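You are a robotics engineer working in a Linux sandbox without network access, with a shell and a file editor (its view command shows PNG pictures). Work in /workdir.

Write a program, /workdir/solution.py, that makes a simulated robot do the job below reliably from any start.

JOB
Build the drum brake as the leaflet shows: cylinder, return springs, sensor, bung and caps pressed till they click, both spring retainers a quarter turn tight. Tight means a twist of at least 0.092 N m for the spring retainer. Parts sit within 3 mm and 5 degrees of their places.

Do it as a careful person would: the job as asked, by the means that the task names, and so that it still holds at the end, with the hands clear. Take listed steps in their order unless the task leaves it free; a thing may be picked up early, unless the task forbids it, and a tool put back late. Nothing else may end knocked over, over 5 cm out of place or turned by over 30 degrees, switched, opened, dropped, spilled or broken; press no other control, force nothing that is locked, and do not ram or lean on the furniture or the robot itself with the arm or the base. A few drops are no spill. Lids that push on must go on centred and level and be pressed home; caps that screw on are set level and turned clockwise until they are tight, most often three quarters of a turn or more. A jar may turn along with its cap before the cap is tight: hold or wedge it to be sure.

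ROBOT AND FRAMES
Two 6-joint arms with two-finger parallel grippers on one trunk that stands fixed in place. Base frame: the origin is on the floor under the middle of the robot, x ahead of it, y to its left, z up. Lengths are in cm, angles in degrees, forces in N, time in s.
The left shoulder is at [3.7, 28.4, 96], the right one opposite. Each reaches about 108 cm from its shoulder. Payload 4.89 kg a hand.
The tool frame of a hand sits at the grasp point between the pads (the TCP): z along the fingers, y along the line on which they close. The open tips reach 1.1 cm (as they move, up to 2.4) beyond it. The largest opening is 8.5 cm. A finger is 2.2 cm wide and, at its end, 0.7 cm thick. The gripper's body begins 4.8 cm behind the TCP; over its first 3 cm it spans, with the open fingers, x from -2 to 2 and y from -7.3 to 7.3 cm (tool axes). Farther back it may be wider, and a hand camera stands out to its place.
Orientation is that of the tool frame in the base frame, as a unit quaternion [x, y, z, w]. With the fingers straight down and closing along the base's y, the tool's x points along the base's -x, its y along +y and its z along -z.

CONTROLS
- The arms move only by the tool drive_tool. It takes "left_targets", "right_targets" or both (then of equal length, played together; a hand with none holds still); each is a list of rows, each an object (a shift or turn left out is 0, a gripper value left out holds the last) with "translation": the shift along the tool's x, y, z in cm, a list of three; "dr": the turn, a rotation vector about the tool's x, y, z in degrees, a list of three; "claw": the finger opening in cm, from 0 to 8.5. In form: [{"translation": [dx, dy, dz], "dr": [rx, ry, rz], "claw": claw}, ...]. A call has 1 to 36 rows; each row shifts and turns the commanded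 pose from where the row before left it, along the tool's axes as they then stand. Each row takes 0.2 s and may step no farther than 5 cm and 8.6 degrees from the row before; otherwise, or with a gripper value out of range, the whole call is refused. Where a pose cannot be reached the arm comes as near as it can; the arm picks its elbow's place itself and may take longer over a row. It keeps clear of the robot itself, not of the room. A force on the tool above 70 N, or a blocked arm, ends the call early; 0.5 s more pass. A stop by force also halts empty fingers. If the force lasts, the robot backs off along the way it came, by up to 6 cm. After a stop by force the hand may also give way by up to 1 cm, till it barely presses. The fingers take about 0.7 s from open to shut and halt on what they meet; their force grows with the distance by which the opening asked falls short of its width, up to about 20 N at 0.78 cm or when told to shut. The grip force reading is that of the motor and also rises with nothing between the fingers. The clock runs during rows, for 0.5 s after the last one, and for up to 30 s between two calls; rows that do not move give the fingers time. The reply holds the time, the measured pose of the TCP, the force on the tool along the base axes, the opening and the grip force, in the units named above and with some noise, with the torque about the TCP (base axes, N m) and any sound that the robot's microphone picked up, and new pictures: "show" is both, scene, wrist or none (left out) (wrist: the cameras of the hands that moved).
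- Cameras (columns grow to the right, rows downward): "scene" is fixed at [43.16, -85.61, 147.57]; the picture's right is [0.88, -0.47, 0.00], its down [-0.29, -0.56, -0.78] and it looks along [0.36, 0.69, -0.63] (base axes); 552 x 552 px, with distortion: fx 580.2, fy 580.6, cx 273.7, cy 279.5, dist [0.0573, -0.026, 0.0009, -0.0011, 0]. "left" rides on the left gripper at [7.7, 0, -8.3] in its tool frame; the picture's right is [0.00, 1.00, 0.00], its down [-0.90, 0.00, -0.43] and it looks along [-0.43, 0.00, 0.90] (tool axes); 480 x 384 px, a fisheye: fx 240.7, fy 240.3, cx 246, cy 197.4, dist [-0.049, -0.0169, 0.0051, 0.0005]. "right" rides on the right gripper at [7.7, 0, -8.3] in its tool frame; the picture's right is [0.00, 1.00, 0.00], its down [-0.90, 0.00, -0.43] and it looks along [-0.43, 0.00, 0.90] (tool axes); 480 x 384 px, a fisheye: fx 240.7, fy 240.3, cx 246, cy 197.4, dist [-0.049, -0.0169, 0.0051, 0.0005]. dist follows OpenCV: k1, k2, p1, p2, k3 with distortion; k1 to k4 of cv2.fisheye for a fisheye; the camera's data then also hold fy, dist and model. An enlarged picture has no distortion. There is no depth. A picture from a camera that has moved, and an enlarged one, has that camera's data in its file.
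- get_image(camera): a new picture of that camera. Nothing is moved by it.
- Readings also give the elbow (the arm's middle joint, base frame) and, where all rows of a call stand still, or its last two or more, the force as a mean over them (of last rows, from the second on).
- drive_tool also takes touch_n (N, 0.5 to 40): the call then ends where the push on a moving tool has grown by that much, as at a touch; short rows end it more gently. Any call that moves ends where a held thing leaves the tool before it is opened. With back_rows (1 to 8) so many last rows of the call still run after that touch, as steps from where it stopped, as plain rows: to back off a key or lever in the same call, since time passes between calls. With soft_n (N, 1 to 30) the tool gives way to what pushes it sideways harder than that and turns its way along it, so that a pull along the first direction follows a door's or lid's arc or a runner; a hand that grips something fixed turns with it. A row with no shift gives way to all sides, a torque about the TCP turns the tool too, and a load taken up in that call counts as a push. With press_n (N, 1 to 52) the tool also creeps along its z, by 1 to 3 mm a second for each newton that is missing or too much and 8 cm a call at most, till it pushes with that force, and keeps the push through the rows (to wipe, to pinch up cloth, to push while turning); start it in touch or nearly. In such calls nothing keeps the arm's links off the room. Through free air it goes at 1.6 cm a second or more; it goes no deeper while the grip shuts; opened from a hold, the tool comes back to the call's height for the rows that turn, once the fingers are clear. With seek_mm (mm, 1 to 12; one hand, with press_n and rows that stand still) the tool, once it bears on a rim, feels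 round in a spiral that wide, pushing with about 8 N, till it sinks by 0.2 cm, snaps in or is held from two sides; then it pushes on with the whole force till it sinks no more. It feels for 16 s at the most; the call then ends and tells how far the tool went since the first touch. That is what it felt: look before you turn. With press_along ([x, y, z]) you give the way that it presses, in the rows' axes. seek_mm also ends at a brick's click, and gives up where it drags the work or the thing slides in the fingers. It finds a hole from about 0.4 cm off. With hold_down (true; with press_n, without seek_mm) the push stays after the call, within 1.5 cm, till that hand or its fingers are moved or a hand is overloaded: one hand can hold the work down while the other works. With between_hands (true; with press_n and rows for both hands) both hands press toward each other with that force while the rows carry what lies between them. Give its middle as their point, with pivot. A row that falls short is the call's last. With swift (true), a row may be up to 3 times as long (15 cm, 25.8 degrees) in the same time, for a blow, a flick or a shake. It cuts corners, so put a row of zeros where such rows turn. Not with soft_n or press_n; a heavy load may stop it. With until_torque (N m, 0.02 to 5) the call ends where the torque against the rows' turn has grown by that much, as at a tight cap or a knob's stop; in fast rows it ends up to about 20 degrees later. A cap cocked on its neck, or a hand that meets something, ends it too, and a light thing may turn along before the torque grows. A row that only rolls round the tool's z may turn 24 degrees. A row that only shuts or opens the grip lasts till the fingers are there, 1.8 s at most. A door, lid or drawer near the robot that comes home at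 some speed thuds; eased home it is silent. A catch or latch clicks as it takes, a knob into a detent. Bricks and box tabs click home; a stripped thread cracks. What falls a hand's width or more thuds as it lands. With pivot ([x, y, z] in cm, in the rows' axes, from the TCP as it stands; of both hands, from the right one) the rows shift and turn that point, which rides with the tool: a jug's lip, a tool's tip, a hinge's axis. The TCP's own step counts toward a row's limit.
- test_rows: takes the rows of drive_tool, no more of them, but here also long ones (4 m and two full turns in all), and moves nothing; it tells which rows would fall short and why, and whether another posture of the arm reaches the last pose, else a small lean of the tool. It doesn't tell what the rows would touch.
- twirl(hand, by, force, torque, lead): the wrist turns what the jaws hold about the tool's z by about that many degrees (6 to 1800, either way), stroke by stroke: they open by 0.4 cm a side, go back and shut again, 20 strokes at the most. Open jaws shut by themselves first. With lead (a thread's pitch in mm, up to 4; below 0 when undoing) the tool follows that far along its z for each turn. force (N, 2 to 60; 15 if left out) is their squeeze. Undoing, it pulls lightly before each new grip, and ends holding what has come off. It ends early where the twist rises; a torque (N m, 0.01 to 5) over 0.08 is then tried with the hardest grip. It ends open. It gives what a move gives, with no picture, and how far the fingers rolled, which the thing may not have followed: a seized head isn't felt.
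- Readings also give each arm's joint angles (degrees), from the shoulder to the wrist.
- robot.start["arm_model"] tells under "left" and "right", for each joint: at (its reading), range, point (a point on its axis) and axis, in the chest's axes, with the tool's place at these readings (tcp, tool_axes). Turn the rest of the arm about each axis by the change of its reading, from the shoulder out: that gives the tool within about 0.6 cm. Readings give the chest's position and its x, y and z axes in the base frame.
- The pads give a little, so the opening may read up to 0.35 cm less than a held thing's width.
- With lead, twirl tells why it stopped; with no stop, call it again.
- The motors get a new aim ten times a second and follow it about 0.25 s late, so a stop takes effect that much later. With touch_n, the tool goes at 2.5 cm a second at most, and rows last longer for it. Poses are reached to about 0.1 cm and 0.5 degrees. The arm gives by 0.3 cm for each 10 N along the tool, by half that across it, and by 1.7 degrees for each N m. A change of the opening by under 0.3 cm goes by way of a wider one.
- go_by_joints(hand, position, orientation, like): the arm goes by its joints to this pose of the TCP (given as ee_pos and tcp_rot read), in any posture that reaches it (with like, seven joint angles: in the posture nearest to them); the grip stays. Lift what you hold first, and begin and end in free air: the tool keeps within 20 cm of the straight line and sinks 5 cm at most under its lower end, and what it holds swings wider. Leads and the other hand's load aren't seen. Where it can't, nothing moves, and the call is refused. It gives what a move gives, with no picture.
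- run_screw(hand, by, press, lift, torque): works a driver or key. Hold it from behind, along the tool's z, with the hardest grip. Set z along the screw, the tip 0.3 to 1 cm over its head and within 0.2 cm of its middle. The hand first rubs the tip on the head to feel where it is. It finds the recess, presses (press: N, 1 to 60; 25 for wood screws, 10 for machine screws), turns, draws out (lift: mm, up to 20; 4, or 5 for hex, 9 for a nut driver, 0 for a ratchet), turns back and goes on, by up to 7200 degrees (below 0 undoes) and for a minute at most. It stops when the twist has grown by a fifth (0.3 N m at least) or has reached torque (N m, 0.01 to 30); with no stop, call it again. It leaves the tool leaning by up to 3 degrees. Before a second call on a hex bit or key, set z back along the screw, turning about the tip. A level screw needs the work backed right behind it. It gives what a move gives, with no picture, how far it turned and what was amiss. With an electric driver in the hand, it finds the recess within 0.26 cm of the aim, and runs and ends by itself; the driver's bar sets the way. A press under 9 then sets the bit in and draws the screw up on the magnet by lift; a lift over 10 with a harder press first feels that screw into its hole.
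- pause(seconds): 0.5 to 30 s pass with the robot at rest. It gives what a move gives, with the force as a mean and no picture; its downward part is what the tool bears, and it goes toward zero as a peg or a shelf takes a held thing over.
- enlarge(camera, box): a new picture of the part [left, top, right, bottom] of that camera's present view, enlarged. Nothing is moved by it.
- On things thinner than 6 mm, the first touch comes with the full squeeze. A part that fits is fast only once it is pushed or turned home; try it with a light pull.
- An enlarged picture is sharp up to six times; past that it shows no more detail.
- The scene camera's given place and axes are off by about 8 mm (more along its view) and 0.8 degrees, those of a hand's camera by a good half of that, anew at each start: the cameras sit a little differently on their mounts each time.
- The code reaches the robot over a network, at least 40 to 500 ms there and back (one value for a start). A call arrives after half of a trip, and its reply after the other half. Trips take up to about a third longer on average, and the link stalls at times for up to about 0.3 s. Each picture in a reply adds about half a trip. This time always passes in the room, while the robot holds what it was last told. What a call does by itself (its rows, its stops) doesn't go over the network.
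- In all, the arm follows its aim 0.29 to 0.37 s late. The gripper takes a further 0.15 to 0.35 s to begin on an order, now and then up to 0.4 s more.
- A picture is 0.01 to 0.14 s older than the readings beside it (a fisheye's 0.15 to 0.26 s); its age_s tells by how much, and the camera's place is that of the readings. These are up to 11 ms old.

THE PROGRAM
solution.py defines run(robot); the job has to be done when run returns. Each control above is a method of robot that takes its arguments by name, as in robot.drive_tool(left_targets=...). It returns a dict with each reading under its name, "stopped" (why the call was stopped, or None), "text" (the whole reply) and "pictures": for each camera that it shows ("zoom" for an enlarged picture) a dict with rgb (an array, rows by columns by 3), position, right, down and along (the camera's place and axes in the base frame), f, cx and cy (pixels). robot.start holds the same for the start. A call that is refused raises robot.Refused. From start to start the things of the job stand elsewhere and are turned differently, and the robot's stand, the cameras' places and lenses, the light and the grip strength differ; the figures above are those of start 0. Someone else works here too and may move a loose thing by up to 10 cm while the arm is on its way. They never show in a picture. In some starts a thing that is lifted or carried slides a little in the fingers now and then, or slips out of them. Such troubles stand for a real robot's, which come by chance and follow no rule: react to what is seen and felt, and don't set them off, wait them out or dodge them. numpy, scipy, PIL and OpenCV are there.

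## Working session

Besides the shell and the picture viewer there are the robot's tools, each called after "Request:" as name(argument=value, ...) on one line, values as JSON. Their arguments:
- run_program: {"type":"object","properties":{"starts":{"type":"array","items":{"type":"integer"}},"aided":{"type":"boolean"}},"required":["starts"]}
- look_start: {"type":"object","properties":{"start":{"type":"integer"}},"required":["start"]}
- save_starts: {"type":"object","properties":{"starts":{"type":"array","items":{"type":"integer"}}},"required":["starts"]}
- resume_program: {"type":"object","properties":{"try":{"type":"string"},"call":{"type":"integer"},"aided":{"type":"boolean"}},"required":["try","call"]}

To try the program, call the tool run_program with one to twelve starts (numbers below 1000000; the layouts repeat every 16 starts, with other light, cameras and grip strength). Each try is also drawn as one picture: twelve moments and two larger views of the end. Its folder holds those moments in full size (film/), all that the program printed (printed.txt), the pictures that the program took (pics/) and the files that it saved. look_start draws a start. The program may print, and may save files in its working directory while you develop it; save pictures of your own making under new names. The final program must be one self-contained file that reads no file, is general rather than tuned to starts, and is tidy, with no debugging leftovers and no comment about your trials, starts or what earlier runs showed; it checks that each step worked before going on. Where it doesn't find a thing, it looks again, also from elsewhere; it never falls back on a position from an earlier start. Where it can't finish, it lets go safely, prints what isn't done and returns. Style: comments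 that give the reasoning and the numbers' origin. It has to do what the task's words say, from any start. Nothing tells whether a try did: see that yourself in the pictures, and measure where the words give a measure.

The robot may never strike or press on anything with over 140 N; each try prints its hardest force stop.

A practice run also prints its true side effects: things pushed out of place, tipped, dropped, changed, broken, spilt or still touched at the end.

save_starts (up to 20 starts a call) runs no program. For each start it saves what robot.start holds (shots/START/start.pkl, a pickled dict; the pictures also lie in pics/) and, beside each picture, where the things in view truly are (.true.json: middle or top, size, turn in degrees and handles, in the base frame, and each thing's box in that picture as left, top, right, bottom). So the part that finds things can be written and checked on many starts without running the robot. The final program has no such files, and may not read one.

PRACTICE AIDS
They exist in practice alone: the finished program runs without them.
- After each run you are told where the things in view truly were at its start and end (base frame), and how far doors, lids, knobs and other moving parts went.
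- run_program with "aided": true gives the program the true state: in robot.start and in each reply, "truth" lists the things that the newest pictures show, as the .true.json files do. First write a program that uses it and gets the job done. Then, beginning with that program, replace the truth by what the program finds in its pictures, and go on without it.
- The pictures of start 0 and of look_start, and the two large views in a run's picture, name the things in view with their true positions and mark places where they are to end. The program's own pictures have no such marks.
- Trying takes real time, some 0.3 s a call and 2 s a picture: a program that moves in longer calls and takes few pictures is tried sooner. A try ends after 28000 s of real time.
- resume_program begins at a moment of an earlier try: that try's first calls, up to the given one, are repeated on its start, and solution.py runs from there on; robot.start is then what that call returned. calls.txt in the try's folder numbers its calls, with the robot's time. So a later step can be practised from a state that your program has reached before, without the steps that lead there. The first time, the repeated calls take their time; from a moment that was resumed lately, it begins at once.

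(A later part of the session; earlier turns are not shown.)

```bash
cd /workdir && grep -v '# DEBUG$' src/k_work.py
```

```text
# ---------------------------------------------------------------------------- handling

ATTEMPTS = 10
PLUMB = unit((-0.12, 0, -1))  # the arm gives in such a way that a push aimed thus bears straight down
GIVE = 0.015  # cm by which the arm gives for each newton across the tool
TIGHT = 0.155  # N m: well over the 0.092 asked for, as readings scatter by 0.02, and under the 0.2 that a weak grip bears


def steepest(tool):
    """The steepest way along which the pads can slide past the part's sides."""
    return unit(tool.R[2, 1] * tool.R[:, 1] - Z)


def in_hand(arm, views):
    """The best fit of the held part. The pads square it up and centre it, but it may slide and turn on them."""
    def fitted(guess, reaches=(0.4, 0.15, 0.08), play=20):
        return Fit(arm.part.body, guess, views, reaches, belief=(guess, arm.pose.R, (0.6, 0.1, 0.6, play, play, play / 4)), most=300)

    pose, (across, closing, ahead) = arm.part.pose, arm.pose.R.T
    likely = [fitted(pose), fitted(fitted(pose, play=0.3).pose, (0.12, 0.08))]  # a coarse fit may tip a squat part by mistake
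    slid = [pose.shifted(x * across + z * ahead) for x, z in ((0, 0.5), (0, 1), (0, -0.5), (0.6, 0), (-0.6, 0), (1.2, 0), (-1.2, 0))]
    swung = [pose.turned(turn(closing, degrees), arm.pose(2 * Z)) for degrees in (6, -6, 15, -15, 30, -30, 55, -55)]
    return max([*likely, *map(fitted, slid + swung)], key=lambda one: one.score * min(0.5 + one.seen, 1) + 0.04 * (one in likely))


def shown(arm, degrees):
    """How much of the held part is to be seen from opposite the hand's camera, or so many degrees to one side of that."""
    body, eye = arm.part.body, turn(Z, degrees) @ (-15, 0, -8)
    points = arm.hold(thinned(body.skin, 1000))
    points = points[~arm.hand.body.hides(points, eye, 9)]
    return len(np.unique(((points @ frame(Z, eye))[:, :2] * 4).round(), axis=0))


def seen_from_wrist(arm, view):
    """Where the hand's own camera shows the held part's outline, in cm across its line of sight."""
    body, pose = arm.part.body, arm.part.pose
    sight = frame(arm.pose.R[:, 1], arm.part.middle - view.eye.p)
    fit = Fit(body, pose, [view], (0.25, 0.1), belief=(pose, sight, (0.5, 0.01, 0.01, 0.1, 2, 0.1)))
    return (fit.pose(thinned(body.skin, 50)) - arm.pose.p) @ sight[:, 0], fit.score


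def insert(arm, goal, way):
    """Push the held part this way, and feel for the hole if it bears on a rim; whether it went home."""
    kind = arm.part.kind

    def short():
        return (goal.p - arm.pose.p) @ way


    def caught():
        return kind.clicks and arm.ears.clicked

    def home():  # a catch or a thread begins up to 3 mm above the seat
        return caught() or short() < (0.45 if kind is RETAINER else 0.25)

    def push(force):  # until it sinks no more
        for _ in range(10):
            before, sideways = short(), arm.force - way * (arm.force @ way)
            arm.drive([arm.pose.shifted(GIVE * sideways * (norm(sideways) > 3))], rest=4, **arm.pushing(way, force))
            if caught() or before - short() < 0.08:
                return

    if not home():
        arm.move(goal, pace=0.2, touch_n=4)
    for force in (6, 12) if kind.clicks else (6,):  # from about 15 N on, parts slide in the fingers
        if not caught():
            push(force)
    if not home():
        arm.press(way, 10, seek_mm=3)
    return home()


def flatten_pawl(arm, goal):
    """The pawl tips toward its tail by 5 degrees, and its cap would catch before it has pressed it flat.

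    A cap only catches when it is centred; so it presses the pawl down while it is held to one side on the pin.
    The push is taken off before it goes back, because a cap that catches under load springs off again.
    """
    def entered():  # else it bears on the pin's point
        return arm.pose.p[2] < goal.p[2] + 0.2

    arm.move(goal, pace=0.1, touch_n=2)
    for radius in (0.08, 0.16):
        if not entered():
            circle = [arm.pose.shifted(radius * way) for way in bearing(np.arange(0, 400, 40))]
            arm.drive([*circle, arm.pose], **arm.pushing(-Z, 1.5))
    centred = arm.pose
    for lift in (0.08, 0.04, 0):
        if arm.ears.clicked or not entered():
            return
        for way, force, rows in ((-Y, 4.5, 4), (PLUMB, 6, 8), (PLUMB, 1, 8)):
            arm.press(way, force, rows)
        arm.move(arm.pose.shifted(lift * Z))
        for _ in range(8):
            if not arm.ears.clicked and arm.pose.p[1] < centred.p[1] + 0.03:
                arm.move(arm.pose.shifted(0.1 * Y), pace=0.05)


def tighten(arm, seat):
    """Turn a retainer to its stop; whether that was felt. It draws itself down by 2.7 mm on the way.

    At the stop the pads soon ride over its flutes; so the last steps are small, and a grip that slips is taken anew.
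    """
    part = arm.part
    arm.move(arm.pose.turned(turn(-Z, 72), seat.p), rest=1, **arm.pushing(-Z, 4))
    for grip in range(4):
        if grip:
            arm.let_go(arm.width + 2 * SLACK)
            arm.settle(Pose(np.r_[seat.p[:2], arm.pose.p[2]], turn(Z, 50) @ arm.pose.R))
            arm.take(part, arm.width)
        twists = []
        for _ in range(25):
            arm.move(arm.pose.turned(turn(-Z, 2), seat.p))
            twists.append(arm.torque[2] + np.cross((arm.pose.p - seat.p) / 100, arm.force)[2])
            if sum(twists[-3:]) / 3 > TIGHT - 0.01 * grip:
                return True
    return False


class Fitter:
    """Brings the parts to their seats, one at a time."""

    def __init__(self, arms):
        self.arms, self.ears, self.eyes = arms, arms[0].ears, Eyes(arms)
        self.bench = self.eyes.bench
        self.last = None  # the part in work, where it was last known to be
        self.tried = []   # the grasps that were tried on it
        self.tight = {}   # by its seat, whether a retainer's stop was felt

    def access(self, tool, width, part):
        """How wide the jaws best open to get to this grasp and away from it, and the way there; None if there is none."""
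        bench = self.bench
        for space, way in ((bench.relief, steepest(tool)), (bench.hollows(), tool.z)):
            for slack, margin in ((2.0, 0.7), (1.3, 0.5), (0.9, 0.3), (3.5, 0.3), (5, 0.3), (SLACK, 0)):
                opening = min(width + slack, WIDE_OPEN)
                points = tool(hand_at(round(opening, 1)).fingers) - np.outer((0, 0.4, 0.8, 1.5, 2.5, 4), way)[:, None]
                if (space.gap(points, margin).min() > 0.04 and bench.relief.gap(points[-1], 0) > 0
                        and part.body.distance(part.pose.inv(points)).min() > 0.05 + margin / 3):
                    return opening, way
        return None

    def way_out(self, arm):
        """The shortest level shift that draws the held part from under the brake without meeting anything."""
        bench, part = self.bench, arm.part
        roof = Relief.level(0).plus([(PLATE, bench.brake)] + [(one.body, one.pose) for one in bench.parts if one.seated])
        points = np.vstack([part.pose(thinned(part.body.skin, 500)), arm.pose(thinned(arm.hand.fingers, 300))]) + 0.25 * Z
        # what it costs to brush against each thing; a loose one gives way
        things = [(10, *thing) for thing in bench.fixed] + [(10 if one.seated else 2.5, one.body, one.pose) for one in bench.parts]
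        least, best = np.inf, None
        for way in bearing(np.arange(0, 360, 15)):
            brushing = 0
            for length in np.arange(0, 40, 0.25):
                if brushing + length >= least:
                    break
                moved = points + length * way
                brushing += sum(cost for cost, body, at in things if body.distance(at.inv(moved), 0.1).min() < 0.05)
                under, *close = (roof.gap(moved, margin) < -0.2 for margin in (0, 0.2, 0.4, 0.7))
                if not under and brushing + length + sum(close) < least:
                    least, best = brushing + length + sum(close), length * way
        return best

    def rake(self, part, arm, tool, stroke):
        """Push a part along the bench with one finger."""
        arm.travel(tool.advanced(-RUN_UP), self.bench.skyline, claw=WIDE_OPEN)
        if not arm.move(tool, pace=0.5, touch_n=5)['stopped']:
            arm.move(tool.shifted(stroke), pace=0.3, touch_n=5)
            part.pose = part.pose.shifted(arm.pose.p - tool.p)
            self.bench.missed.clear()
        arm.move(arm.pose.advanced(-RUN_UP), pace=0.8)

    def pick(self, part, plan):
        """Take the part up; the arm that holds it."""
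        bench, kind = self.bench, part.kind
        self.last = part
        bench.update(remove=part)
        bench.missed.append(part.middle)
        for arm, tool, width, gripped in plan.pick_ups(part.pose):
            if all(np.greater(tool.gap(old), (0.6, 20)).any() for old in self.tried) and self.access(tool, width, part):
                break
        else:
            self.rake(part, *first(plan.rakings(part), 'no hand can get at it'))
            raise Trouble('it had to be pushed into the open')
        self.tried.append(tool)
        opening, way = self.access(tool, width, part)
        arm.travel(tool.shifted(-4 * way), bench.skyline, claw=opening, rest=2)
        fit = Fit(part.body, part.pose, [arm.look(outline(part.body, part.pose, 0.6))], screens=bench.fixed + bench.things(),
                  belief=(part.pose, np.eye(3), (0.2, 0.2, 0.01, 0.3, 0.3, 3)))
        if fit.seen > 0.2 and (fit.score < 0.35 or not kind.alike(fit.pose, part.pose, 0.25, 5)):
            raise Trouble('it is not where it was seen')
        for goal in (tool.shifted(-1.2 * way), tool):
            if arm.move(goal, pace=0.5, touch_n=5)['stopped'] and arm.pose.gap(tool)[0] > 0.25:
                raise Trouble('the fingers met something on their way down')
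        part.pose = gripped
        arm.take(part, width)
        if kind.alike(part.pose, plan.seat, kind.depth + 0.3, 15) or kind.offset(part.pose, plan.seat)[0] < 0.4:
            lifted = out = arm.pose.shifted((kind.depth + 0.3) * plan.seat.z)  # it sits wrong and has to come out again
        else:
            lifted = arm.pose.shifted(0.25 * Z)
            out = lifted.shifted(self.way_out(arm))
        if arm.move(lifted, out, out.shifted(-2.5 * way), pace=0.5, touch_n=12)['stopped']:
            raise Trouble('it did not come free')
        bench.missed.clear()
        return arm

    def inspect(self, arm):
        """Measure how the part lies in the fingers: the hand's own camera looks between them from one side,
        the other hand's from the other. Gives what the own camera saw, to tell later whether the part has slid."""
        skyline, other, part = self.bench.skyline, arm.other, arm.part
        other.park(skyline)
        aslant = arm.side * min(5 * part.body.radius, 40)
        if shown(arm, aslant) < 0.4 * shown(arm, 70 * arm.side):
            aslant = 70 * arm.side
        # low over the middle of the plate, whose rim keeps in what slips out there
        station = Pose(self.bench.brake((-4 * arm.side, 1.5 * part.kind.round, 10)), turn(Z, -aslant) @ frame(arm.side * X, -Z))
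        arm.travel(arm.within_reach(station.shifted(max(2 - arm.headroom(station, skyline), 0) * Z)), self.bench.berth(part.kind))
        post = other.aimed(part.middle, max(18, 2.9 * part.body.radius), sight_line(90 * arm.side, 32), 90 - 90 * arm.side, 0)
        post = post.shifted(max(1.5 - other.headroom(post, skyline), 0) * Z)
        while other.room(post) < 4:
            post = post.advanced(-1)
        other.travel(post, skyline, claw=WIDE_OPEN, rest=2)
        views = [one.look(outline(part.body, part.pose, 1.0)) for one in (arm, other)]
        fit = in_hand(arm, views)
        if fit.score > 0.35:
            part.pose = right_way_round(part.kind, fit.pose, views)
            arm.hold = arm.pose.inv @ part.pose
        seen = seen_from_wrist(arm, views[0])
        other.park(skyline)
        if fit.score <= 0.35:
            raise Trouble('it could not be made out in the fingers')
        return seen

    def hand_over(self, giver, meeting, grasp, width):
        taker, part, skyline = giver.other, giver.part, self.bench.skyline
        giver.travel(meeting, skyline)
        tool = part.pose @ grasp
        taker.travel(tool.advanced(-AWAY), skyline, claw=min(width + 1.6, WIDE_OPEN))
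        try:
            for goal in (tool.advanced(-2.5), tool):
                if taker.move(goal, pace=0.5, touch_n=6)['stopped']:
                    raise Trouble('the hands met while passing it over')
            taker.take(part, width)
            giver, taker = taker, giver
        finally:  # the hand that is left without the part draws back
            taker.let_go(max(width, float(taker.opening)) + 1.6 * bool(taker.part))
            taker.move(taker.pose.advanced(-AWAY), pace=2)
        return giver

    def set_down(self, arm, tool):
        part = arm.part
        arm.travel(tool.shifted(2 * Z), self.bench.berth(part.kind))
        arm.move(tool.shifted(-0.05 * Z), pace=0.2, touch_n=3)
        self.release(arm)
        return self.eyes.find(part.kind, part)

    def release(self, arm):
        width = max(arm.width, float(arm.opening))
        opening, way = self.access(arm.pose, width, arm.part) or (width + SLACK, arm.pose.z)
        arm.let_go(opening)
        arm.move(arm.pose.shifted(-4 * way), pace=0.8)

    @contextlib.contextmanager
    def steadying(self, arm):
        """This hand holds the cylinder down meanwhile: a push of 7 N at the bore would tip it out of its catch."""
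        lean = frame(arm.side * X, (0.2, -0.65 * arm.side, -1))
        tool = Pose(self.bench.brake(CYLINDER.seats[0]((CYLINDER.body.high + 0.6) * Z)), lean).advanced(-tip_reach(0))
        arm.travel(tool.advanced(-AWAY).shifted(0.6 * Z), self.bench.skyline, claw=0)
        try:
            if arm.move(tool.shifted(0.6 * Z), pace=0.5, touch_n=5)['stopped']:
                raise Trouble('the hand that was to steady the cylinder met something')
            arm.move(tool, pace=0.15, touch_n=3)
            arm.press(PLUMB, 8)
            arm.press(PLUMB, 25, rows=5, hold_down=True)
            yield
        finally:
            arm.move(arm.pose.shifted(-1.8 * PLUMB), pace=0.3)
            arm.move(tool.advanced(-AWAY).shifted(1.5 * Z), pace=1)

    def lock(self, arm, seat):
        """Turn the held retainer; whether it is fast. If no stop is felt, a light pull tells whether it missed its pin."""
        self.tight[seat] = tighten(arm, seat)
        return self.tight[seat] or arm.move(arm.pose.shifted(1.2 * Z), pace=0.2, touch_n=5)['stopped']

    def bring(self, arm, goal, seat, seen):
        """Whether the part went into its seat and was let go there; if not, it is still held."""
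        part = arm.part
        start = goal.shifted((part.kind.depth + 0.35) * seat.z)
        arm.travel(start.shifted(3 * Z), self.bench.berth(part.kind), rest=1)
        now = seen_from_wrist(arm, arm.look(outline(part.body, part.pose, 1.0)))
        if abs(now[0] - seen[0]).max() > 0.08 + 0.01 * part.body.radius or now[1] < 0.6 * seen[1]:
            return False
        if not arm.move(start, pace=0.5, touch_n=5)['stopped']:
            with self.steadying(arm.other) if part.kind is PISTON else contextlib.nullcontext():
                arm.settle(start, free=seat.z)
                self.ears.clicked = False
                if self.over_pawl(part.kind, seat):
                    flatten_pawl(arm, goal)
                if insert(arm, goal, -seat.z) and (part.kind is not RETAINER or self.lock(arm, seat)):
                    self.release(arm)
                    return True
                arm.move(start, pace=0.5)
        arm.move(start.shifted(3 * Z), pace=0.5)
        return False

    def press_home(self, plan, most):
        """Press on top of a part, harder than the grip on its sides allows; whether that made it click."""
        arm, tool = first(plan.pushes(), 'there is no room to press on it')
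        arm.travel(tool.shifted(2 * Z), self.bench.skyline, claw=0)
        self.ears.clicked = False
        arm.move(tool, pace=0.2, touch_n=4)
        for force in range(8, most + 1, 8):
            if not self.ears.clicked:
                arm.press(PLUMB, force, rows=5)
        arm.move(tool.shifted(3 * Z), pace=1)
        return self.ears.clicked

    @property
    def caught(self):
        return [part for part in self.bench.parts if part.seated and part.kind.clicks]

    @property
    def all_hold(self):
        return self.ears.holding >= len(self.caught)

    def mend(self):
        """If an earlier catch has let go, press on those parts, the nearest first, until it takes again."""
        if self.all_hold:
            return
        newest = self.bench.parts[-1] if self.ears.clicked else None
        for part in 3 * sorted(self.caught, key=lambda one: (one is newest, norm(one.pose(one.body.skin) - self.ears.popped).min())):
            if not self.all_hold:
                with contextlib.suppress(Trouble):
                    self.press_home(Plan(part.kind, part.pose, self.arms, self.bench), 16)

    def over_pawl(self, kind, seat):
        return kind is CAP and seat.p[1] > self.bench.brake.p[1]

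    def pawl_tilt(self):
        """By how many degrees the fitted pawl is seen to be turned from its seat."""
        bench, seat = self.bench, self.bench.brake @ PAWL.seats[0]
        screens = [thing for thing in bench.fixed + bench.things() if thing[0] is not PAWL.body] + [(CAP.body, self.last.pose)]
        fit = Fit(PAWL.body, seat, self.eyes.views_of(Part(PAWL, seat, 0), 1.0), (0.5, 0.25, 0.12, 0.08), screens)
        return fit.pose.gap(seat)[1]

    def check(self, kind, seat):
        """Look at the seat from two sides.

        The pawl tips until its cap holds it down, and the roll of narrow parts is hard to see; but a shoe that leans has jammed.
        """
        degrees = 1.5 if kind in SHOES else 15 if kind is LEVER else 8
        views = self.eyes.views_of(Part(kind, seat, 0), 1.0)
        part = max((self.bench.judged(kind, seat.advanced(out), views, reaches=(0.5, 0.25, 0.12, 0.08))
                    for out in (0, 0.4, 0.8)), key=lambda one: one.score - 0.2 * kind.offset(one.pose, seat)[0])
        if part.score < 0.3 or not kind.alike(right_way_round(kind, part.pose, views), seat, 0.28, degrees):
            raise Trouble('it does not sit right')
        if kind.clicks and not self.ears.clicked:
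            raise Trouble('its catch let go again')
        part.seated = True
        self.bench.update(add=part)

    def attempt(self, plan, fussy):
        kind, seat = plan.kind, plan.seat
        known = [] if self.last else self.bench.loose(kind)
        arm = self.pick(min(known, key=lambda part: norm(part.middle - seat.p), default=None)
                        or self.eyes.find(kind, self.last), plan)
        for _ in range(6):
            step, where = plan.next_step(arm, arm.width) if kind.round else (None, None)
            if step != 'set down':  # for that, it is known well enough how a round part lies in the fingers
                seen = self.inspect(arm)
                step, where = plan.next_step(arm, arm.width)
            if step == 'hand over':
                arm = self.hand_over(arm, *where)
            elif step == 'set down':
                arm = self.pick(self.set_down(arm, where), plan)
            elif self.bring(arm, where, seat, seen):
                self.tried.clear()
                if kind.clicks and not self.ears.clicked and not self.press_home(plan, 40):
                    raise Trouble('it did not click')
                if fussy and self.over_pawl(kind, seat) and self.pawl_tilt() > 4:  # 5 are allowed; 1 is for the fit's error
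                    raise Trouble('the pawl under it is not flat')
                return self.check(kind, seat)
        raise Trouble('it would not go in')

    def free_hands(self):
        """After a trouble: what rests on something is let go there, what hangs in the air is laid on the bench."""
        bench = self.bench
        for arm in sorted(self.arms, key=lambda one: not one.part):
            part = arm.part
            if part and arm.opening < 0.15:
                arm.let_go(0)
            elif part:
                if bench.relief.gap(part.pose(part.body.skin), 0) > 0.8:
                    tools = stacked([Pose(p, DOWN) for p in bench.brake(lattice(range(-56, 57, 2), range(-12, 13, 2), [BENCH + 2.6]))])
                    crowd = sum(bench.relief.height(tools.p, margin) > bench.level + 0.1 for margin in (2, 4, 7))
                    tool = tools[(crowd + arm.strain(tools, bench.skyline) + norm(tools.p - arm.pose.p) / 100).argmin()]
                    arm.travel(tool.shifted((3 + 2 * part.body.radius) * Z), bench.skyline)
                    arm.move(tool, pace=0.4, touch_n=4)
                self.release(arm)
                continue
            if arm.headroom(arm.pose, bench.skyline) < 0:
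                arm.move(arm.pose.advanced(-4), pace=0.8)

    def fit(self, kind, seat):
        plan = Plan(kind, seat, self.arms, self.bench)
        self.last, self.tried, self.ears.clicked = None, [], False
        for attempt in range(ATTEMPTS):
            try:
                if self.last:
                    self.free_hands()
                    self.mend()
                return self.attempt(plan, fussy=attempt < ATTEMPTS // 2)
            except Trouble as trouble:
                print(f'{kind.name}: {trouble}')
        raise Trouble(f'the {kind.name} could not be fitted')


def withdraw(arm):
    """Lower what the hand still holds until it rests, let go, and get clear of the work."""
    with contextlib.suppress(Trouble):
        if arm.part:
            arm.move(arm.pose.shifted(-30 * Z), pace=0.5, touch_n=4)
    with contextlib.suppress(Trouble):
        if arm.part:
            arm.let_go(arm.opening + SLACK)
        arm.park(Relief.level(WORK_HEIGHT + 15))


def run(robot):
    ears = Ears()
    arms = [Arm(robot, 'left', ears), Arm(robot, 'right', ears)]
    arms[0].other, arms[1].other = arms[1], arms[0]
    to_do = [(kind, seat) for kind in KINDS for seat in kind.seats]
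    try:
        fitter = Fitter(arms)
        fitter.eyes.take_stock()
        while to_do:
            kind, seat = to_do[0]
            fitter.fit(kind, fitter.bench.brake @ seat)
            to_do.pop(0)
            fitter.mend()
        flaws = [flaw for flaw, fine in (('a catch has let go and does not take again', fitter.all_hold),
                                         ('a retainer was not felt to get tight', all(fitter.tight.values()))) if not fine]
        print(f'All parts are in place, but {" and ".join(flaws)}.' if flaws else 'The brake is built.')
    except Exception as trouble:  # whatever the reason, the hands may not stay in the work
        print(f'Stopped: {trouble}. Not fitted: {", ".join(kind.name for kind, _ in to_do)}.')
    for arm in sorted(arms, key=lambda one: not one.part):
        withdraw(arm)
```

Request:
run_program(starts=[141,142,143,144,145,146,147,148])

```text
start 141: the program ran to its end; ended at 1731 s after 674 calls; force stops 0; side effects: none; picture: runs/049_start141/film.png
truly, at the start (base frame, cm): brake piston middle [61.7, 25.1, 75.2], turned -82.0 degrees; brake piston middle [70.1, 39.8, 76.2], turned -82.0 degrees; silver brake shoe middle [84.5, 17.5, 75.9], turned -85.0 degrees; blue brake shoe middle [80.9, -23.0, 75.9], turned 76.0 degrees; adjuster strut middle [64.4, 44.8, 75.5], turned -90.0 degrees; yellow hold-down spring middle [71.3, -47.4, 74.7], turned -13.0 degrees; yellow hold-down spring middle [70.3, -38.0, 76.1], turned 33.0 degrees; handbrake lever middle [73.2, -53.3, 74.6], turned 64.0 degrees; adjuster pawl middle [62.3, -48.1, 74.3], turned -103.0 degrees; wheel cylinder middle [99.2, 41.9, 76.1], turned 130.0 degrees; red return spring middle [76.8, 43.0, 75.8],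 turned 96.0 degrees; green return spring middle [82.0, 33.1, 76.2], turned 166.0 degrees; spring retainer middle [87.7, -54.8, 74.4], turned -135.0 degrees; spring retainer middle [71.0, -10.8, 74.4], turned 89.0 degrees; white pivot cap middle [98.0, -47.8, 74.5], turned -55.0 degrees; white pivot cap middle [62.7, -23.5, 74.5], turned 78.0 degrees
truly, at the end (base frame, cm): brake piston middle [89.3, 1.5, 79.1], turned 90.0 degrees; brake piston middle [89.3, -3.5, 79.1], turned -90.0 degrees; silver brake shoe middle [80.0, 5.3, 79.2], turned -90.0 degrees; blue brake shoe middle [80.0, -7.4, 79.2], turned -91.0 degrees; adjuster strut middle [83.5, -1.0, 79.4], turned -90.0 degrees; yellow hold-down spring middle [79.7, -10.3, 80.4], turned -143.0 degrees; yellow hold-down spring middle [79.7, 8.2, 80.4], turned 131.0 degrees; handbrake lever middle [80.5, -7.0, 79.9], turned -91.0 degrees; adjuster pawl middle [83.8, 5.1, 79.9], turned -89.0 degrees; wheel cylinder middle [89.3, -1.0, 78.4], turned 90.0 degrees; red return spring middle [86.1, -1.0, 79.5], turned -90.0 degrees; green return spring middle [73.9, -1.0, 79.5], turned 90.0 degrees; spring retainer middle [79.7, -10.2, 82.0], turned 173.0 degrees; spring retainer middle [79.7, 8.2, 82.0], turned 40.0 degrees; white pivot cap middle [85.3, 7.3, 81.0], turned 39.0 degrees; white pivot cap middle [85.2, -9.5, 81.0], turned 92.0 degrees
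The brake is built.

start 142: the program ran to its end; ended at 2504 s after 1104 calls; force stops 0; side effects: none; picture: runs/049_start142/film.png
truly, at the start (base frame, cm): brake piston middle [88.7, 42.7, 75.2], turned -116.0 degrees; brake piston middle [71.5, 37.5, 76.2], turned 76.0 degrees; silver brake shoe middle [72.6, 6.9, 75.9], turned -83.0 degrees; blue brake shoe middle [88.8, -23.6, 75.9], turned -87.0 degrees; adjuster strut middle [80.4, 26.8, 76.7], turned 5.0 degrees; yellow hold-down spring middle [66.8, -6.8, 75.1], turned 159.0 degrees; yellow hold-down spring middle [62.7, -29.0, 75.1], turned -87.0 degrees; handbrake lever middle [108.0, -34.0, 74.6], turned 22.0 degrees; adjuster pawl middle [90.4, -40.8, 75.3], turned -112.0 degrees; wheel cylinder middle [70.1, 18.3, 76.1], turned 60.0 degrees; red return spring middle [64.4, 39.3, 75.1], turned -107.0 degrees; green return spring middle [78.5, 35.7, 75.5], turned 111.0 degrees; spring retainer middle [73.7, -19.5, 74.4], turned 155.0 degrees; spring retainer middle [66.3, -34.4, 75.0], turned -6.0 degrees; white pivot cap middle [100.8, -52.4, 74.5], turned 5.0 degrees; white pivot cap middle [78.8, -46.0, 75.5], turned 97.0 degrees
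truly, at the end (base frame, cm): brake piston middle [89.3, -8.5, 79.1], turned -90.0 degrees; brake piston middle [89.3, -3.5, 79.1], turned 90.0 degrees; silver brake shoe middle [80.1, 0.4, 79.2], turned -90.0 degrees; blue brake shoe middle [80.0, -12.3, 79.2], turned -90.0 degrees; adjuster strut middle [83.4, -5.9, 79.4], turned -90.0 degrees; yellow hold-down spring middle [79.7, 3.2, 80.4], turned -113.0 degrees; yellow hold-down spring middle [79.7, -15.2, 80.4], turned -24.0 degrees; handbrake lever middle [108.0, -34.0, 74.6], turned 22.0 degrees; adjuster pawl middle [90.4, -40.8, 75.3], turned -112.0 degrees; wheel cylinder middle [89.3, -6.0, 78.4], turned 90.0 degrees; red return spring middle [86.1, -6.0, 79.5], turned -90.0 degrees; green return spring middle [73.9, -6.0, 79.5], turned 90.0 degrees; spring retainer middle [72.2, -11.9, 74.4], turned 165.0 degrees; spring retainer middle [66.3, -34.4, 75.0], turned -6.0 degrees; white pivot cap middle [100.8, -52.4, 74.5], turned 5.0 degrees; white pivot cap middle [78.8, -46.0, 75.5], turned 97.0 degrees
sensor: it slipped out of the fingers
red return spring: it slipped out of the fingers
spring retainer: it is not where it was seen
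spring retainer: the jaws shut to 0.0 cm instead of 1.9
Stopped: no spring retainer was found. Not fitted: spring retainer, spring retainer, pawl, lever, pivot cap, pivot cap.

start 143: the program ran to its end; ended at 1852 s after 773 calls; force stops 0; side effects: none; picture: runs/049_start143/film.png
truly, at the start (base frame, cm): brake piston middle [70.4, 33.8, 76.2], turned 175.0 degrees; brake piston middle [90.1, 42.6, 75.2], turned -139.0 degrees; silver brake shoe middle [80.5, 13.7, 75.9], turned -82.0 degrees; blue brake shoe middle [76.9, -24.0, 75.9], turned 93.0 degrees; adjuster strut middle [98.8, 26.6, 74.8], turned 101.0 degrees; yellow hold-down spring middle [98.0, -11.8, 75.1], turned -54.0 degrees; yellow hold-down spring middle [81.5, -39.1, 76.1], turned 24.0 degrees; handbrake lever middle [96.7, -37.8, 74.6], turned 18.0 degrees; adjuster pawl middle [75.4, -57.9, 74.3], turned 6.0 degrees; wheel cylinder middle [61.8, 31.6, 76.1], turned 117.0 degrees; red return spring middle [79.6, 35.1, 75.9], turned -40.0 degrees; green return spring middle [96.1, 7.7, 74.9], turned -107.0 degrees; spring retainer middle [90.5, -49.1, 75.4], turned -149.0 degrees; spring retainer middle [67.0, -15.3, 74.4], turned 73.0 degrees; white pivot cap middle [71.0, -44.9, 75.5], turned -154.0 degrees; white pivot cap middle [78.6, -52.2, 74.5], turned -69.0 degrees
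truly, at the end (base frame, cm): brake piston middle [89.3, -3.5, 79.1], turned 89.0 degrees; brake piston middle [89.3, -8.5, 79.1], turned -91.0 degrees; silver brake shoe middle [80.0, 0.3, 79.2], turned -90.0 degrees; blue brake shoe middle [80.0, -12.3, 79.2], turned -90.0 degrees; adjuster strut middle [83.5, -6.0, 79.4], turned -89.0 degrees; yellow hold-down spring middle [79.6, 3.2, 80.4], turned -142.0 degrees; yellow hold-down spring middle [79.8, -15.2, 80.4], turned 110.0 degrees; handbrake lever middle [80.6, -12.0, 79.9], turned -90.0 degrees; adjuster pawl middle [83.7, 0.2, 79.8], turned -89.0 degrees; wheel cylinder middle [89.3, -6.0, 78.4], turned 89.0 degrees; red return spring middle [86.1, -6.0, 79.5], turned 90.0 degrees; green return spring middle [73.9, -6.0, 79.5], turned 90.0 degrees; spring retainer middle [79.7, -15.2, 82.0], turned 88.0 degrees; spring retainer middle [79.7, 3.2, 82.0], turned -6.0 degrees; white pivot cap middle [85.3, -14.4, 81.1], turned -117.0 degrees; white pivot cap middle [85.2, 2.4, 81.1], turned -90.0 degrees
pivot cap: it did not click
pivot cap: the pawl under it is not flat
pivot cap: it did not click
pivot cap: the pawl under it is not flat
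The brake is built.

start 144: the program ran to its end; ended at 1882 s after 787 calls; force stops 0; side effects: none; picture: runs/049_start144/film.png
truly, at the start (base frame, cm): brake piston middle [77.3, 47.5, 75.2], turned 116.0 degrees; brake piston middle [61.2, 45.0, 75.2], turned -76.0 degrees; silver brake shoe middle [83.1, 12.5, 75.9], turned -99.0 degrees; blue brake shoe middle [73.5, -14.8, 75.9], turned -130.0 degrees; adjuster strut middle [79.5, 36.5, 76.7], turned -90.0 degrees; yellow hold-down spring middle [85.7, -58.2, 75.1], turned 80.0 degrees; yellow hold-down spring middle [93.4, -19.8, 75.1], turned -131.0 degrees; handbrake lever middle [103.8, -40.3, 74.6], turned 40.0 degrees; adjuster pawl middle [89.6, -36.8, 75.3], turned 86.0 degrees; wheel cylinder middle [101.3, 30.0, 76.1], turned -99.0 degrees; red return spring middle [83.6, 36.2, 75.5], turned -96.0 degrees; green return spring middle [95.4, 43.6, 75.2], turned -157.0 degrees; spring retainer middle [73.6, -50.9, 74.4], turned 51.0 degrees; spring retainer middle [77.7, -28.1, 74.4], turned 73.0 degrees; white pivot cap middle [87.8, -51.7, 74.5], turned -141.0 degrees; white pivot cap middle [92.4, -50.2, 74.5], turned 119.0 degrees
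truly, at the end (base frame, cm): brake piston middle [89.3, 1.5, 79.1], turned 90.0 degrees; brake piston middle [89.3, -3.5, 79.1], turned -91.0 degrees; silver brake shoe middle [79.9, 5.3, 79.2], turned -90.0 degrees; blue brake shoe middle [80.0, -7.4, 79.2], turned -90.0 degrees; adjuster strut middle [83.4, -1.1, 79.4], turned -90.0 degrees; yellow hold-down spring middle [79.7, -10.2, 80.4], turned -170.0 degrees; yellow hold-down spring middle [79.6, 8.2, 80.4], turned -55.0 degrees; handbrake lever middle [80.5, -7.0, 79.9], turned -91.0 degrees; adjuster pawl middle [83.7, 5.2, 79.9], turned -90.0 degrees; wheel cylinder middle [89.3, -1.0, 78.4], turned -90.0 degrees; red return spring middle [86.1, -1.0, 79.5], turned 90.0 degrees; green return spring middle [73.9, -1.0, 79.5], turned 90.0 degrees; spring retainer middle [79.7, -10.2, 82.0], turned -8.0 degrees; spring retainer middle [79.7, 8.2, 82.0], turned -81.0 degrees; white pivot cap middle [85.2, 7.3, 81.0], turned -38.0 degrees; white pivot cap middle [85.3, -9.4, 81.0], turned 148.0 degrees
piston: it is not where it was seen
red return spring: it slipped out of the fingers
green return spring: it slipped out of the fingers
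The brake is built.

start 145: the program ran to its end; ended at 1822 s after 692 calls; force stops 0; side effects: none; picture: runs/049_start145/film.png
truly, at the start (base frame, cm): brake piston middle [66.2, 12.3, 75.2], turned 118.0 degrees; brake piston middle [63.1, -4.3, 75.2], turned 18.0 degrees; silver brake shoe middle [81.5, 4.9, 75.9], turned -106.0 degrees; blue brake shoe middle [80.8, -27.9, 75.9], turned -79.0 degrees; adjuster strut middle [80.2, 25.7, 75.8], turned -3.0 degrees; yellow hold-down spring middle [65.2, -61.9, 75.1], turned -32.0 degrees; yellow hold-down spring middle [60.6, -32.6, 75.1], turned 2.0 degrees; handbrake lever middle [79.5, -43.9, 75.6], turned 172.0 degrees; adjuster pawl middle [65.9, -47.0, 74.7], turned 36.0 degrees; wheel cylinder middle [100.8, 28.8, 76.1], turned -13.0 degrees; red return spring middle [70.8, 34.4, 75.8], turned 35.0 degrees; green return spring middle [96.5, 17.8, 74.9], turned 100.0 degrees; spring retainer middle [76.5, -61.9, 74.4], turned 59.0 degrees; spring retainer middle [86.3, -39.0, 75.0], turned -1.0 degrees; white pivot cap middle [76.3, -56.4, 74.5], turned 46.0 degrees; white pivot cap middle [88.9, -45.2, 75.5], turned 90.0 degrees
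truly, at the end (base frame, cm): brake piston middle [89.3, -13.5, 79.1], turned -90.0 degrees; brake piston middle [89.3, -8.5, 79.1], turned 90.0 degrees; silver brake shoe middle [80.0, -4.7, 79.2], turned -90.0 degrees; blue brake shoe middle [80.0, -17.3, 79.2], turned -90.0 degrees; adjuster strut middle [83.4, -11.0, 79.4], turned -90.0 degrees; yellow hold-down spring middle [79.6, -20.2, 80.4], turned -80.0 degrees; yellow hold-down spring middle [79.7, -1.9, 80.4], turned 108.0 degrees; handbrake lever middle [80.6, -17.0, 79.9], turned -91.0 degrees; adjuster pawl middle [83.8, -4.9, 79.9], turned -89.0 degrees; wheel cylinder middle [89.3, -11.0, 78.4], turned -89.0 degrees; red return spring middle [86.1, -11.0, 79.5], turned -90.0 degrees; green return spring middle [73.9, -11.0, 79.5], turned 90.0 degrees; spring retainer middle [79.7, -20.2, 82.0], turned 5.0 degrees; spring retainer middle [79.7, -1.8, 82.0], turned 23.0 degrees; white pivot cap middle [85.3, -2.7, 81.0], turned 7.0 degrees; white pivot cap middle [85.3, -19.4, 81.0], turned 104.0 degrees
The brake is built.

start 146: the program ran to its end; ended at 1931 s after 702 calls; force stops 0; side effects: none; picture: runs/049_start146/film.png
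truly, at the start (base frame, cm): brake piston middle [61.5, 22.4, 75.2], turned 86.0 degrees; brake piston middle [70.5, 44.5, 75.2], turned 71.0 degrees; silver brake shoe middle [73.5, 12.9, 75.9], turned -96.0 degrees; blue brake shoe middle [79.5, -28.3, 75.9], turned -85.0 degrees; adjuster strut middle [79.8, 29.6, 76.2], turned -24.0 degrees; yellow hold-down spring middle [86.0, -55.5, 75.1], turned -96.0 degrees; yellow hold-down spring middle [71.7, -55.8, 75.1], turned 65.0 degrees; handbrake lever middle [105.2, -43.5, 74.6], turned 68.0 degrees; adjuster pawl middle [96.0, -28.8, 74.3], turned -53.0 degrees; wheel cylinder middle [65.2, 43.4, 76.1], turned -69.0 degrees; red return spring middle [99.7, 33.7, 75.1], turned -143.0 degrees; green return spring middle [82.1, 36.8, 75.8], turned -169.0 degrees; spring retainer middle [75.1, -49.7, 75.4], turned -10.0 degrees; spring retainer middle [69.5, -45.5, 75.4], turned -97.0 degrees; white pivot cap middle [61.4, -23.4, 74.5], turned -161.0 degrees; white pivot cap middle [62.3, -31.4, 74.5], turned -19.0 degrees
truly, at the end (base frame, cm): brake piston middle [89.3, -3.5, 79.1], turned 90.0 degrees; brake piston middle [89.3, -8.5, 79.1], turned -90.0 degrees; silver brake shoe middle [80.0, 0.3, 79.2], turned -90.0 degrees; blue brake shoe middle [80.0, -12.3, 79.2], turned -90.0 degrees; adjuster strut middle [83.4, -6.0, 79.4], turned -90.0 degrees; yellow hold-down spring middle [79.7, 3.1, 80.4], turned 111.0 degrees; yellow hold-down spring middle [79.6, -15.2, 80.4], turned 99.0 degrees; handbrake lever middle [80.6, -11.9, 79.9], turned -91.0 degrees; adjuster pawl middle [83.8, 0.1, 79.8], turned -88.0 degrees; wheel cylinder middle [89.3, -6.0, 78.4], turned 90.0 degrees; red return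 spring middle [86.1, -6.0, 79.5], turned -90.0 degrees; green return spring middle [73.9, -6.0, 79.5], turned 90.0 degrees; spring retainer middle [79.7, -15.2, 82.0], turned -75.0 degrees; spring retainer middle [79.7, 3.2, 82.0], turned -153.0 degrees; white pivot cap middle [85.2, -14.4, 81.1], turned -151.0 degrees; white pivot cap middle [85.3, 2.4, 81.1], turned 19.0 degrees
The brake is built.

start 147: the program ran to its end; ended at 1769 s after 704 calls; force stops 0; side effects: none; picture: runs/049_start147/film.png
truly, at the start (base frame, cm): brake piston middle [81.5, 52.0, 75.3], turned 77.0 degrees; brake piston middle [84.4, 35.4, 76.2], turned -32.0 degrees; silver brake shoe middle [83.0, 20.0, 75.9], turned -94.0 degrees; blue brake shoe middle [82.6, -10.5, 75.9], turned -91.0 degrees; adjuster strut middle [62.8, 27.2, 74.8], turned 124.0 degrees; yellow hold-down spring middle [89.6, -34.6, 76.1], turned 52.0 degrees; yellow hold-down spring middle [66.9, 1.8, 75.1], turned -80.0 degrees; handbrake lever middle [84.8, -49.3, 74.6], turned 57.0 degrees; adjuster pawl middle [74.9, -31.9, 75.3], turned 152.0 degrees; wheel cylinder middle [69.9, 55.5, 76.1], turned 55.0 degrees; red return spring middle [98.2, 44.6, 74.9], turned -80.0 degrees; green return spring middle [88.7, 49.7, 75.4], turned -139.0 degrees; spring retainer middle [66.2, -20.8, 74.4], turned -71.0 degrees; spring retainer middle [98.2, -32.1, 74.4], turned 5.0 degrees; white pivot cap middle [66.9, -15.8, 74.5], turned 129.0 degrees; white pivot cap middle [89.6, -25.1, 75.5], turned -12.0 degrees
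truly, at the end (base frame, cm): brake piston middle [89.3, 1.5, 79.1], turned -90.0 degrees; brake piston middle [89.4, 6.5, 79.1], turned 88.0 degrees; silver brake shoe middle [80.0, 10.4, 79.2], turned -90.0 degrees; blue brake shoe middle [80.0, -2.4, 79.2], turned -90.0 degrees; adjuster strut middle [83.4, 4.0, 79.4], turned -90.0 degrees; yellow hold-down spring middle [79.6, -5.2, 80.4], turned 167.0 degrees; yellow hold-down spring middle [79.6, 13.2, 80.4], turned 33.0 degrees; handbrake lever middle [80.5, -2.0, 79.9], turned -91.0 degrees; adjuster pawl middle [83.8, 10.2, 79.9], turned -88.0 degrees; wheel cylinder middle [89.3, 4.0, 78.4], turned -91.0 degrees; red return spring middle [86.1, 4.0, 79.5], turned -90.0 degrees; green return spring middle [73.9, 4.0, 79.5], turned 90.0 degrees; spring retainer middle [79.7, 13.2, 82.0], turned -142.0 degrees; spring retainer middle [79.7, -5.2, 82.0], turned -113.0 degrees; white pivot cap middle [85.3, 12.5, 81.0], turned -116.0 degrees; white pivot cap middle [85.2, -4.5, 81.0], turned 0.0 degrees
blue shoe: it is not where it was seen
blue shoe: it does not sit right
The brake is built.

start 148: the program ran to its end; ended at 1968 s after 710 calls; force stops 0; side effects: none; picture: runs/049_start148/film.png
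truly, at the start (base frame, cm): brake piston middle [61.9, 24.2, 75.2], turned 158.0 degrees; brake piston middle [73.9, 38.0, 75.2], turned 158.0 degrees; silver brake shoe middle [64.4, -6.8, 75.9], turned -27.0 degrees; blue brake shoe middle [75.7, -27.3, 75.9], turned -94.0 degrees; adjuster strut middle [80.1, 15.6, 75.3], turned 121.0 degrees; yellow hold-down spring middle [61.9, -31.3, 75.1], turned 94.0 degrees; yellow hold-down spring middle [90.8, -35.6, 75.1], turned 133.0 degrees; handbrake lever middle [96.7, -63.4, 74.6], turned 103.0 degrees; adjuster pawl middle [66.2, -59.6, 74.3], turned 147.0 degrees; wheel cylinder middle [97.5, 23.7, 76.1], turned -17.0 degrees; red return spring middle [86.4, 33.7, 75.9], turned -102.0 degrees; green return spring middle [100.3, 14.3, 74.9], turned -88.0 degrees; spring retainer middle [78.6, -59.9, 74.4], turned -116.0 degrees; spring retainer middle [66.4, -36.2, 74.4], turned 0.0 degrees; white pivot cap middle [97.5, -29.3, 74.5], turned -169.0 degrees; white pivot cap middle [79.6, -51.3, 75.5], turned 124.0 degrees
truly, at the end (base frame, cm): brake piston middle [89.3, -8.5, 79.1], turned 90.0 degrees; brake piston middle [89.3, -13.5, 79.1], turned -90.0 degrees; silver brake shoe middle [80.0, -4.7, 79.2], turned -90.0 degrees; blue brake shoe middle [80.0, -17.3, 79.2], turned -90.0 degrees; adjuster strut middle [83.5, -11.0, 79.4], turned -90.0 degrees; yellow hold-down spring middle [79.7, -1.9, 80.4], turned -163.0 degrees; yellow hold-down spring middle [79.6, -20.2, 80.4], turned -154.0 degrees; handbrake lever middle [80.6, -17.0, 79.9], turned -90.0 degrees; adjuster pawl middle [83.8, -4.9, 79.9], turned -89.0 degrees; wheel cylinder middle [89.3, -11.0, 78.4], turned -90.0 degrees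; red return spring middle [86.1, -11.0, 79.5], turned 90.0 degrees; green return spring middle [73.9, -11.0, 79.5], turned -90.0 degrees; spring retainer middle [79.7, -20.2, 82.0], turned -179.0 degrees; spring retainer middle [79.7, -1.8, 82.0], turned -74.0 degrees; white pivot cap middle [85.2, -19.4, 81.1], turned -161.0 degrees; white pivot cap middle [85.3, -2.6, 81.0], turned 105.0 degrees
blue shoe: it is not where it was seen
The brake is built.
```

```bash
cd /workdir && ls runs/049_start142 && ls runs/049_start142/pics | wc -l && cat runs/049_start142/printed.txt && cut -c1-200 runs/049_start142/calls.txt | sed -n '560,700p'
```

```text
calls.txt
film
film.png
pics
printed.txt
solution.py
882
sensor: it slipped out of the fingers
red return spring: it slipped out of the fingers
spring retainer: it is not where it was seen
spring retainer: the jaws shut to 0.0 cm instead of 1.9
Stopped: no spring retainer was found. Not fitted: spring retainer, spring retainer, pawl, lever, pivot cap, pivot cap.
560 1375.8 s drive_tool
561 1375.8 s enlarge
562 1380.0 s drive_tool
563 1380.0 s enlarge
564 1383.2 s drive_tool
565 1383.2 s enlarge
566 1391.0 s drive_tool
567 1396.9 s drive_tool
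568 1397.0 s enlarge
569 1400.1 s drive_tool
570 1400.2 s enlarge
571 1402.9 s drive_tool
572 1402.9 s enlarge
573 1405.7 s drive_tool
574 1405.7 s enlarge
575 1409.0 s drive_tool
576 1409.1 s enlarge
577 1411.8 s drive_tool
578 1411.8 s enlarge
579 1416.5 s drive_tool
580 1421.8 s drive_tool
581 1421.9 s enlarge
582 1425.2 s drive_tool
583 1425.2 s enlarge
584 1428.0 s drive_tool
585 1428.0 s enlarge
586 1430.7 s drive_tool
587 1430.8 s enlarge
588 1433.9 s drive_tool
589 1434.0 s enlarge
590 1436.7 s drive_tool
591 1436.7 s enlarge
592 1443.4 s drive_tool
593 1443.5 s enlarge
594 1446.7 s drive_tool
595 1446.7 s enlarge
596 1450.8 s drive_tool
597 1450.9 s enlarge
598 1454.2 s drive_tool
599 1454.3 s enlarge
600 1459.0 s drive_tool
601 1459.0 s enlarge
602 1461.8 s drive_tool
603 1461.9 s enlarge
604 1465.3 s drive_tool
605 1465.4 s enlarge
606 1470.1 s drive_tool
607 1470.2 s enlarge
608 1473.9 s drive_tool
609 1473.9 s enlarge
610 1476.7 s drive_tool
611 1476.9 s enlarge
612 1479.8 s drive_tool
613 1479.9 s enlarge
614 1485.8 s drive_tool
615 1488.5 s drive_tool
616 1488.6 s enlarge
617 1492.9 s drive_tool
618 1493.0 s enlarge
619 1497.9 s drive_tool
620 1498.0 s enlarge
621 1503.0 s drive_tool
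622 1503.1 s enlarge
623 1506.1 s drive_tool
624 1506.2 s enlarge
625 1512.0 s drive_tool
626 1512.1 s enlarge
627 1514.2 s drive_tool
628 1514.3 s enlarge
629 1517.8 s drive_tool
630 1517.9 s enlarge
631 1520.6 s drive_tool
632 1520.7 s enlarge
633 1524.5 s drive_tool
634 1524.6 s enlarge
635 1529.9 s drive_tool
636 1534.2 s drive_tool
637 1534.3 s enlarge
638 1537.0 s drive_tool
639 1537.1 s enlarge
640 1541.6 s drive_tool
641 1547.2 s drive_tool
642 1547.2 s enlarge
643 1550.1 s drive_tool
644 1550.2 s enlarge
645 1552.9 s drive_tool
646 1553.0 s enlarge
647 1555.7 s drive_tool
648 1555.8 s enlarge
649 1558.5 s drive_tool
650 1558.5 s enlarge
651 1561.2 s drive_tool
652 1561.3 s enlarge
653 1565.6 s drive_tool
654 1571.3 s drive_tool
655 1571.3 s enlarge
656 1573.8 s drive_tool
657 1573.9 s enlarge
658 1576.4 s drive_tool
659 1576.5 s enlarge
660 1579.2 s drive_tool
661 1579.2 s enlarge
662 1581.9 s drive_tool
663 1582.0 s enlarge
664 1584.7 s drive_tool
665 1584.8 s enlarge
666 1591.9 s drive_tool
667 1592.0 s enlarge
668 1598.3 s drive_tool
669 1598.4 s enlarge
670 1602.4 s drive_tool
671 1602.5 s enlarge
672 1607.0 s drive_tool
673 1607.1 s enlarge
674 1611.0 s drive_tool
675 1611.1 s enlarge
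676 1615.3 s drive_tool
677 1615.3 s enlarge
678 1619.5 s drive_tool
679 1619.6 s enlarge
680 1623.3 s drive_tool
681 1623.4 s enlarge
682 1626.7 s drive_tool
683 1626.8 s enlarge
684 1629.9 s drive_tool
685 1630.0 s enlarge
686 1634.7 s drive_tool
687 1634.8 s enlarge
688 1637.8 s drive_tool
689 1637.8 s enlarge
690 1642.4 s drive_tool
691 1642.5 s enlarge
692 1645.5 s drive_tool
693 1645.5 s enlarge
694 1649.7 s drive_tool
695 1649.7 s enlarge
696 1652.7 s drive_tool
697 1652.7 s enlarge
698 1657.0 s drive_tool
699 1657.1 s enlarge
700 1662.2 s drive_tool
```

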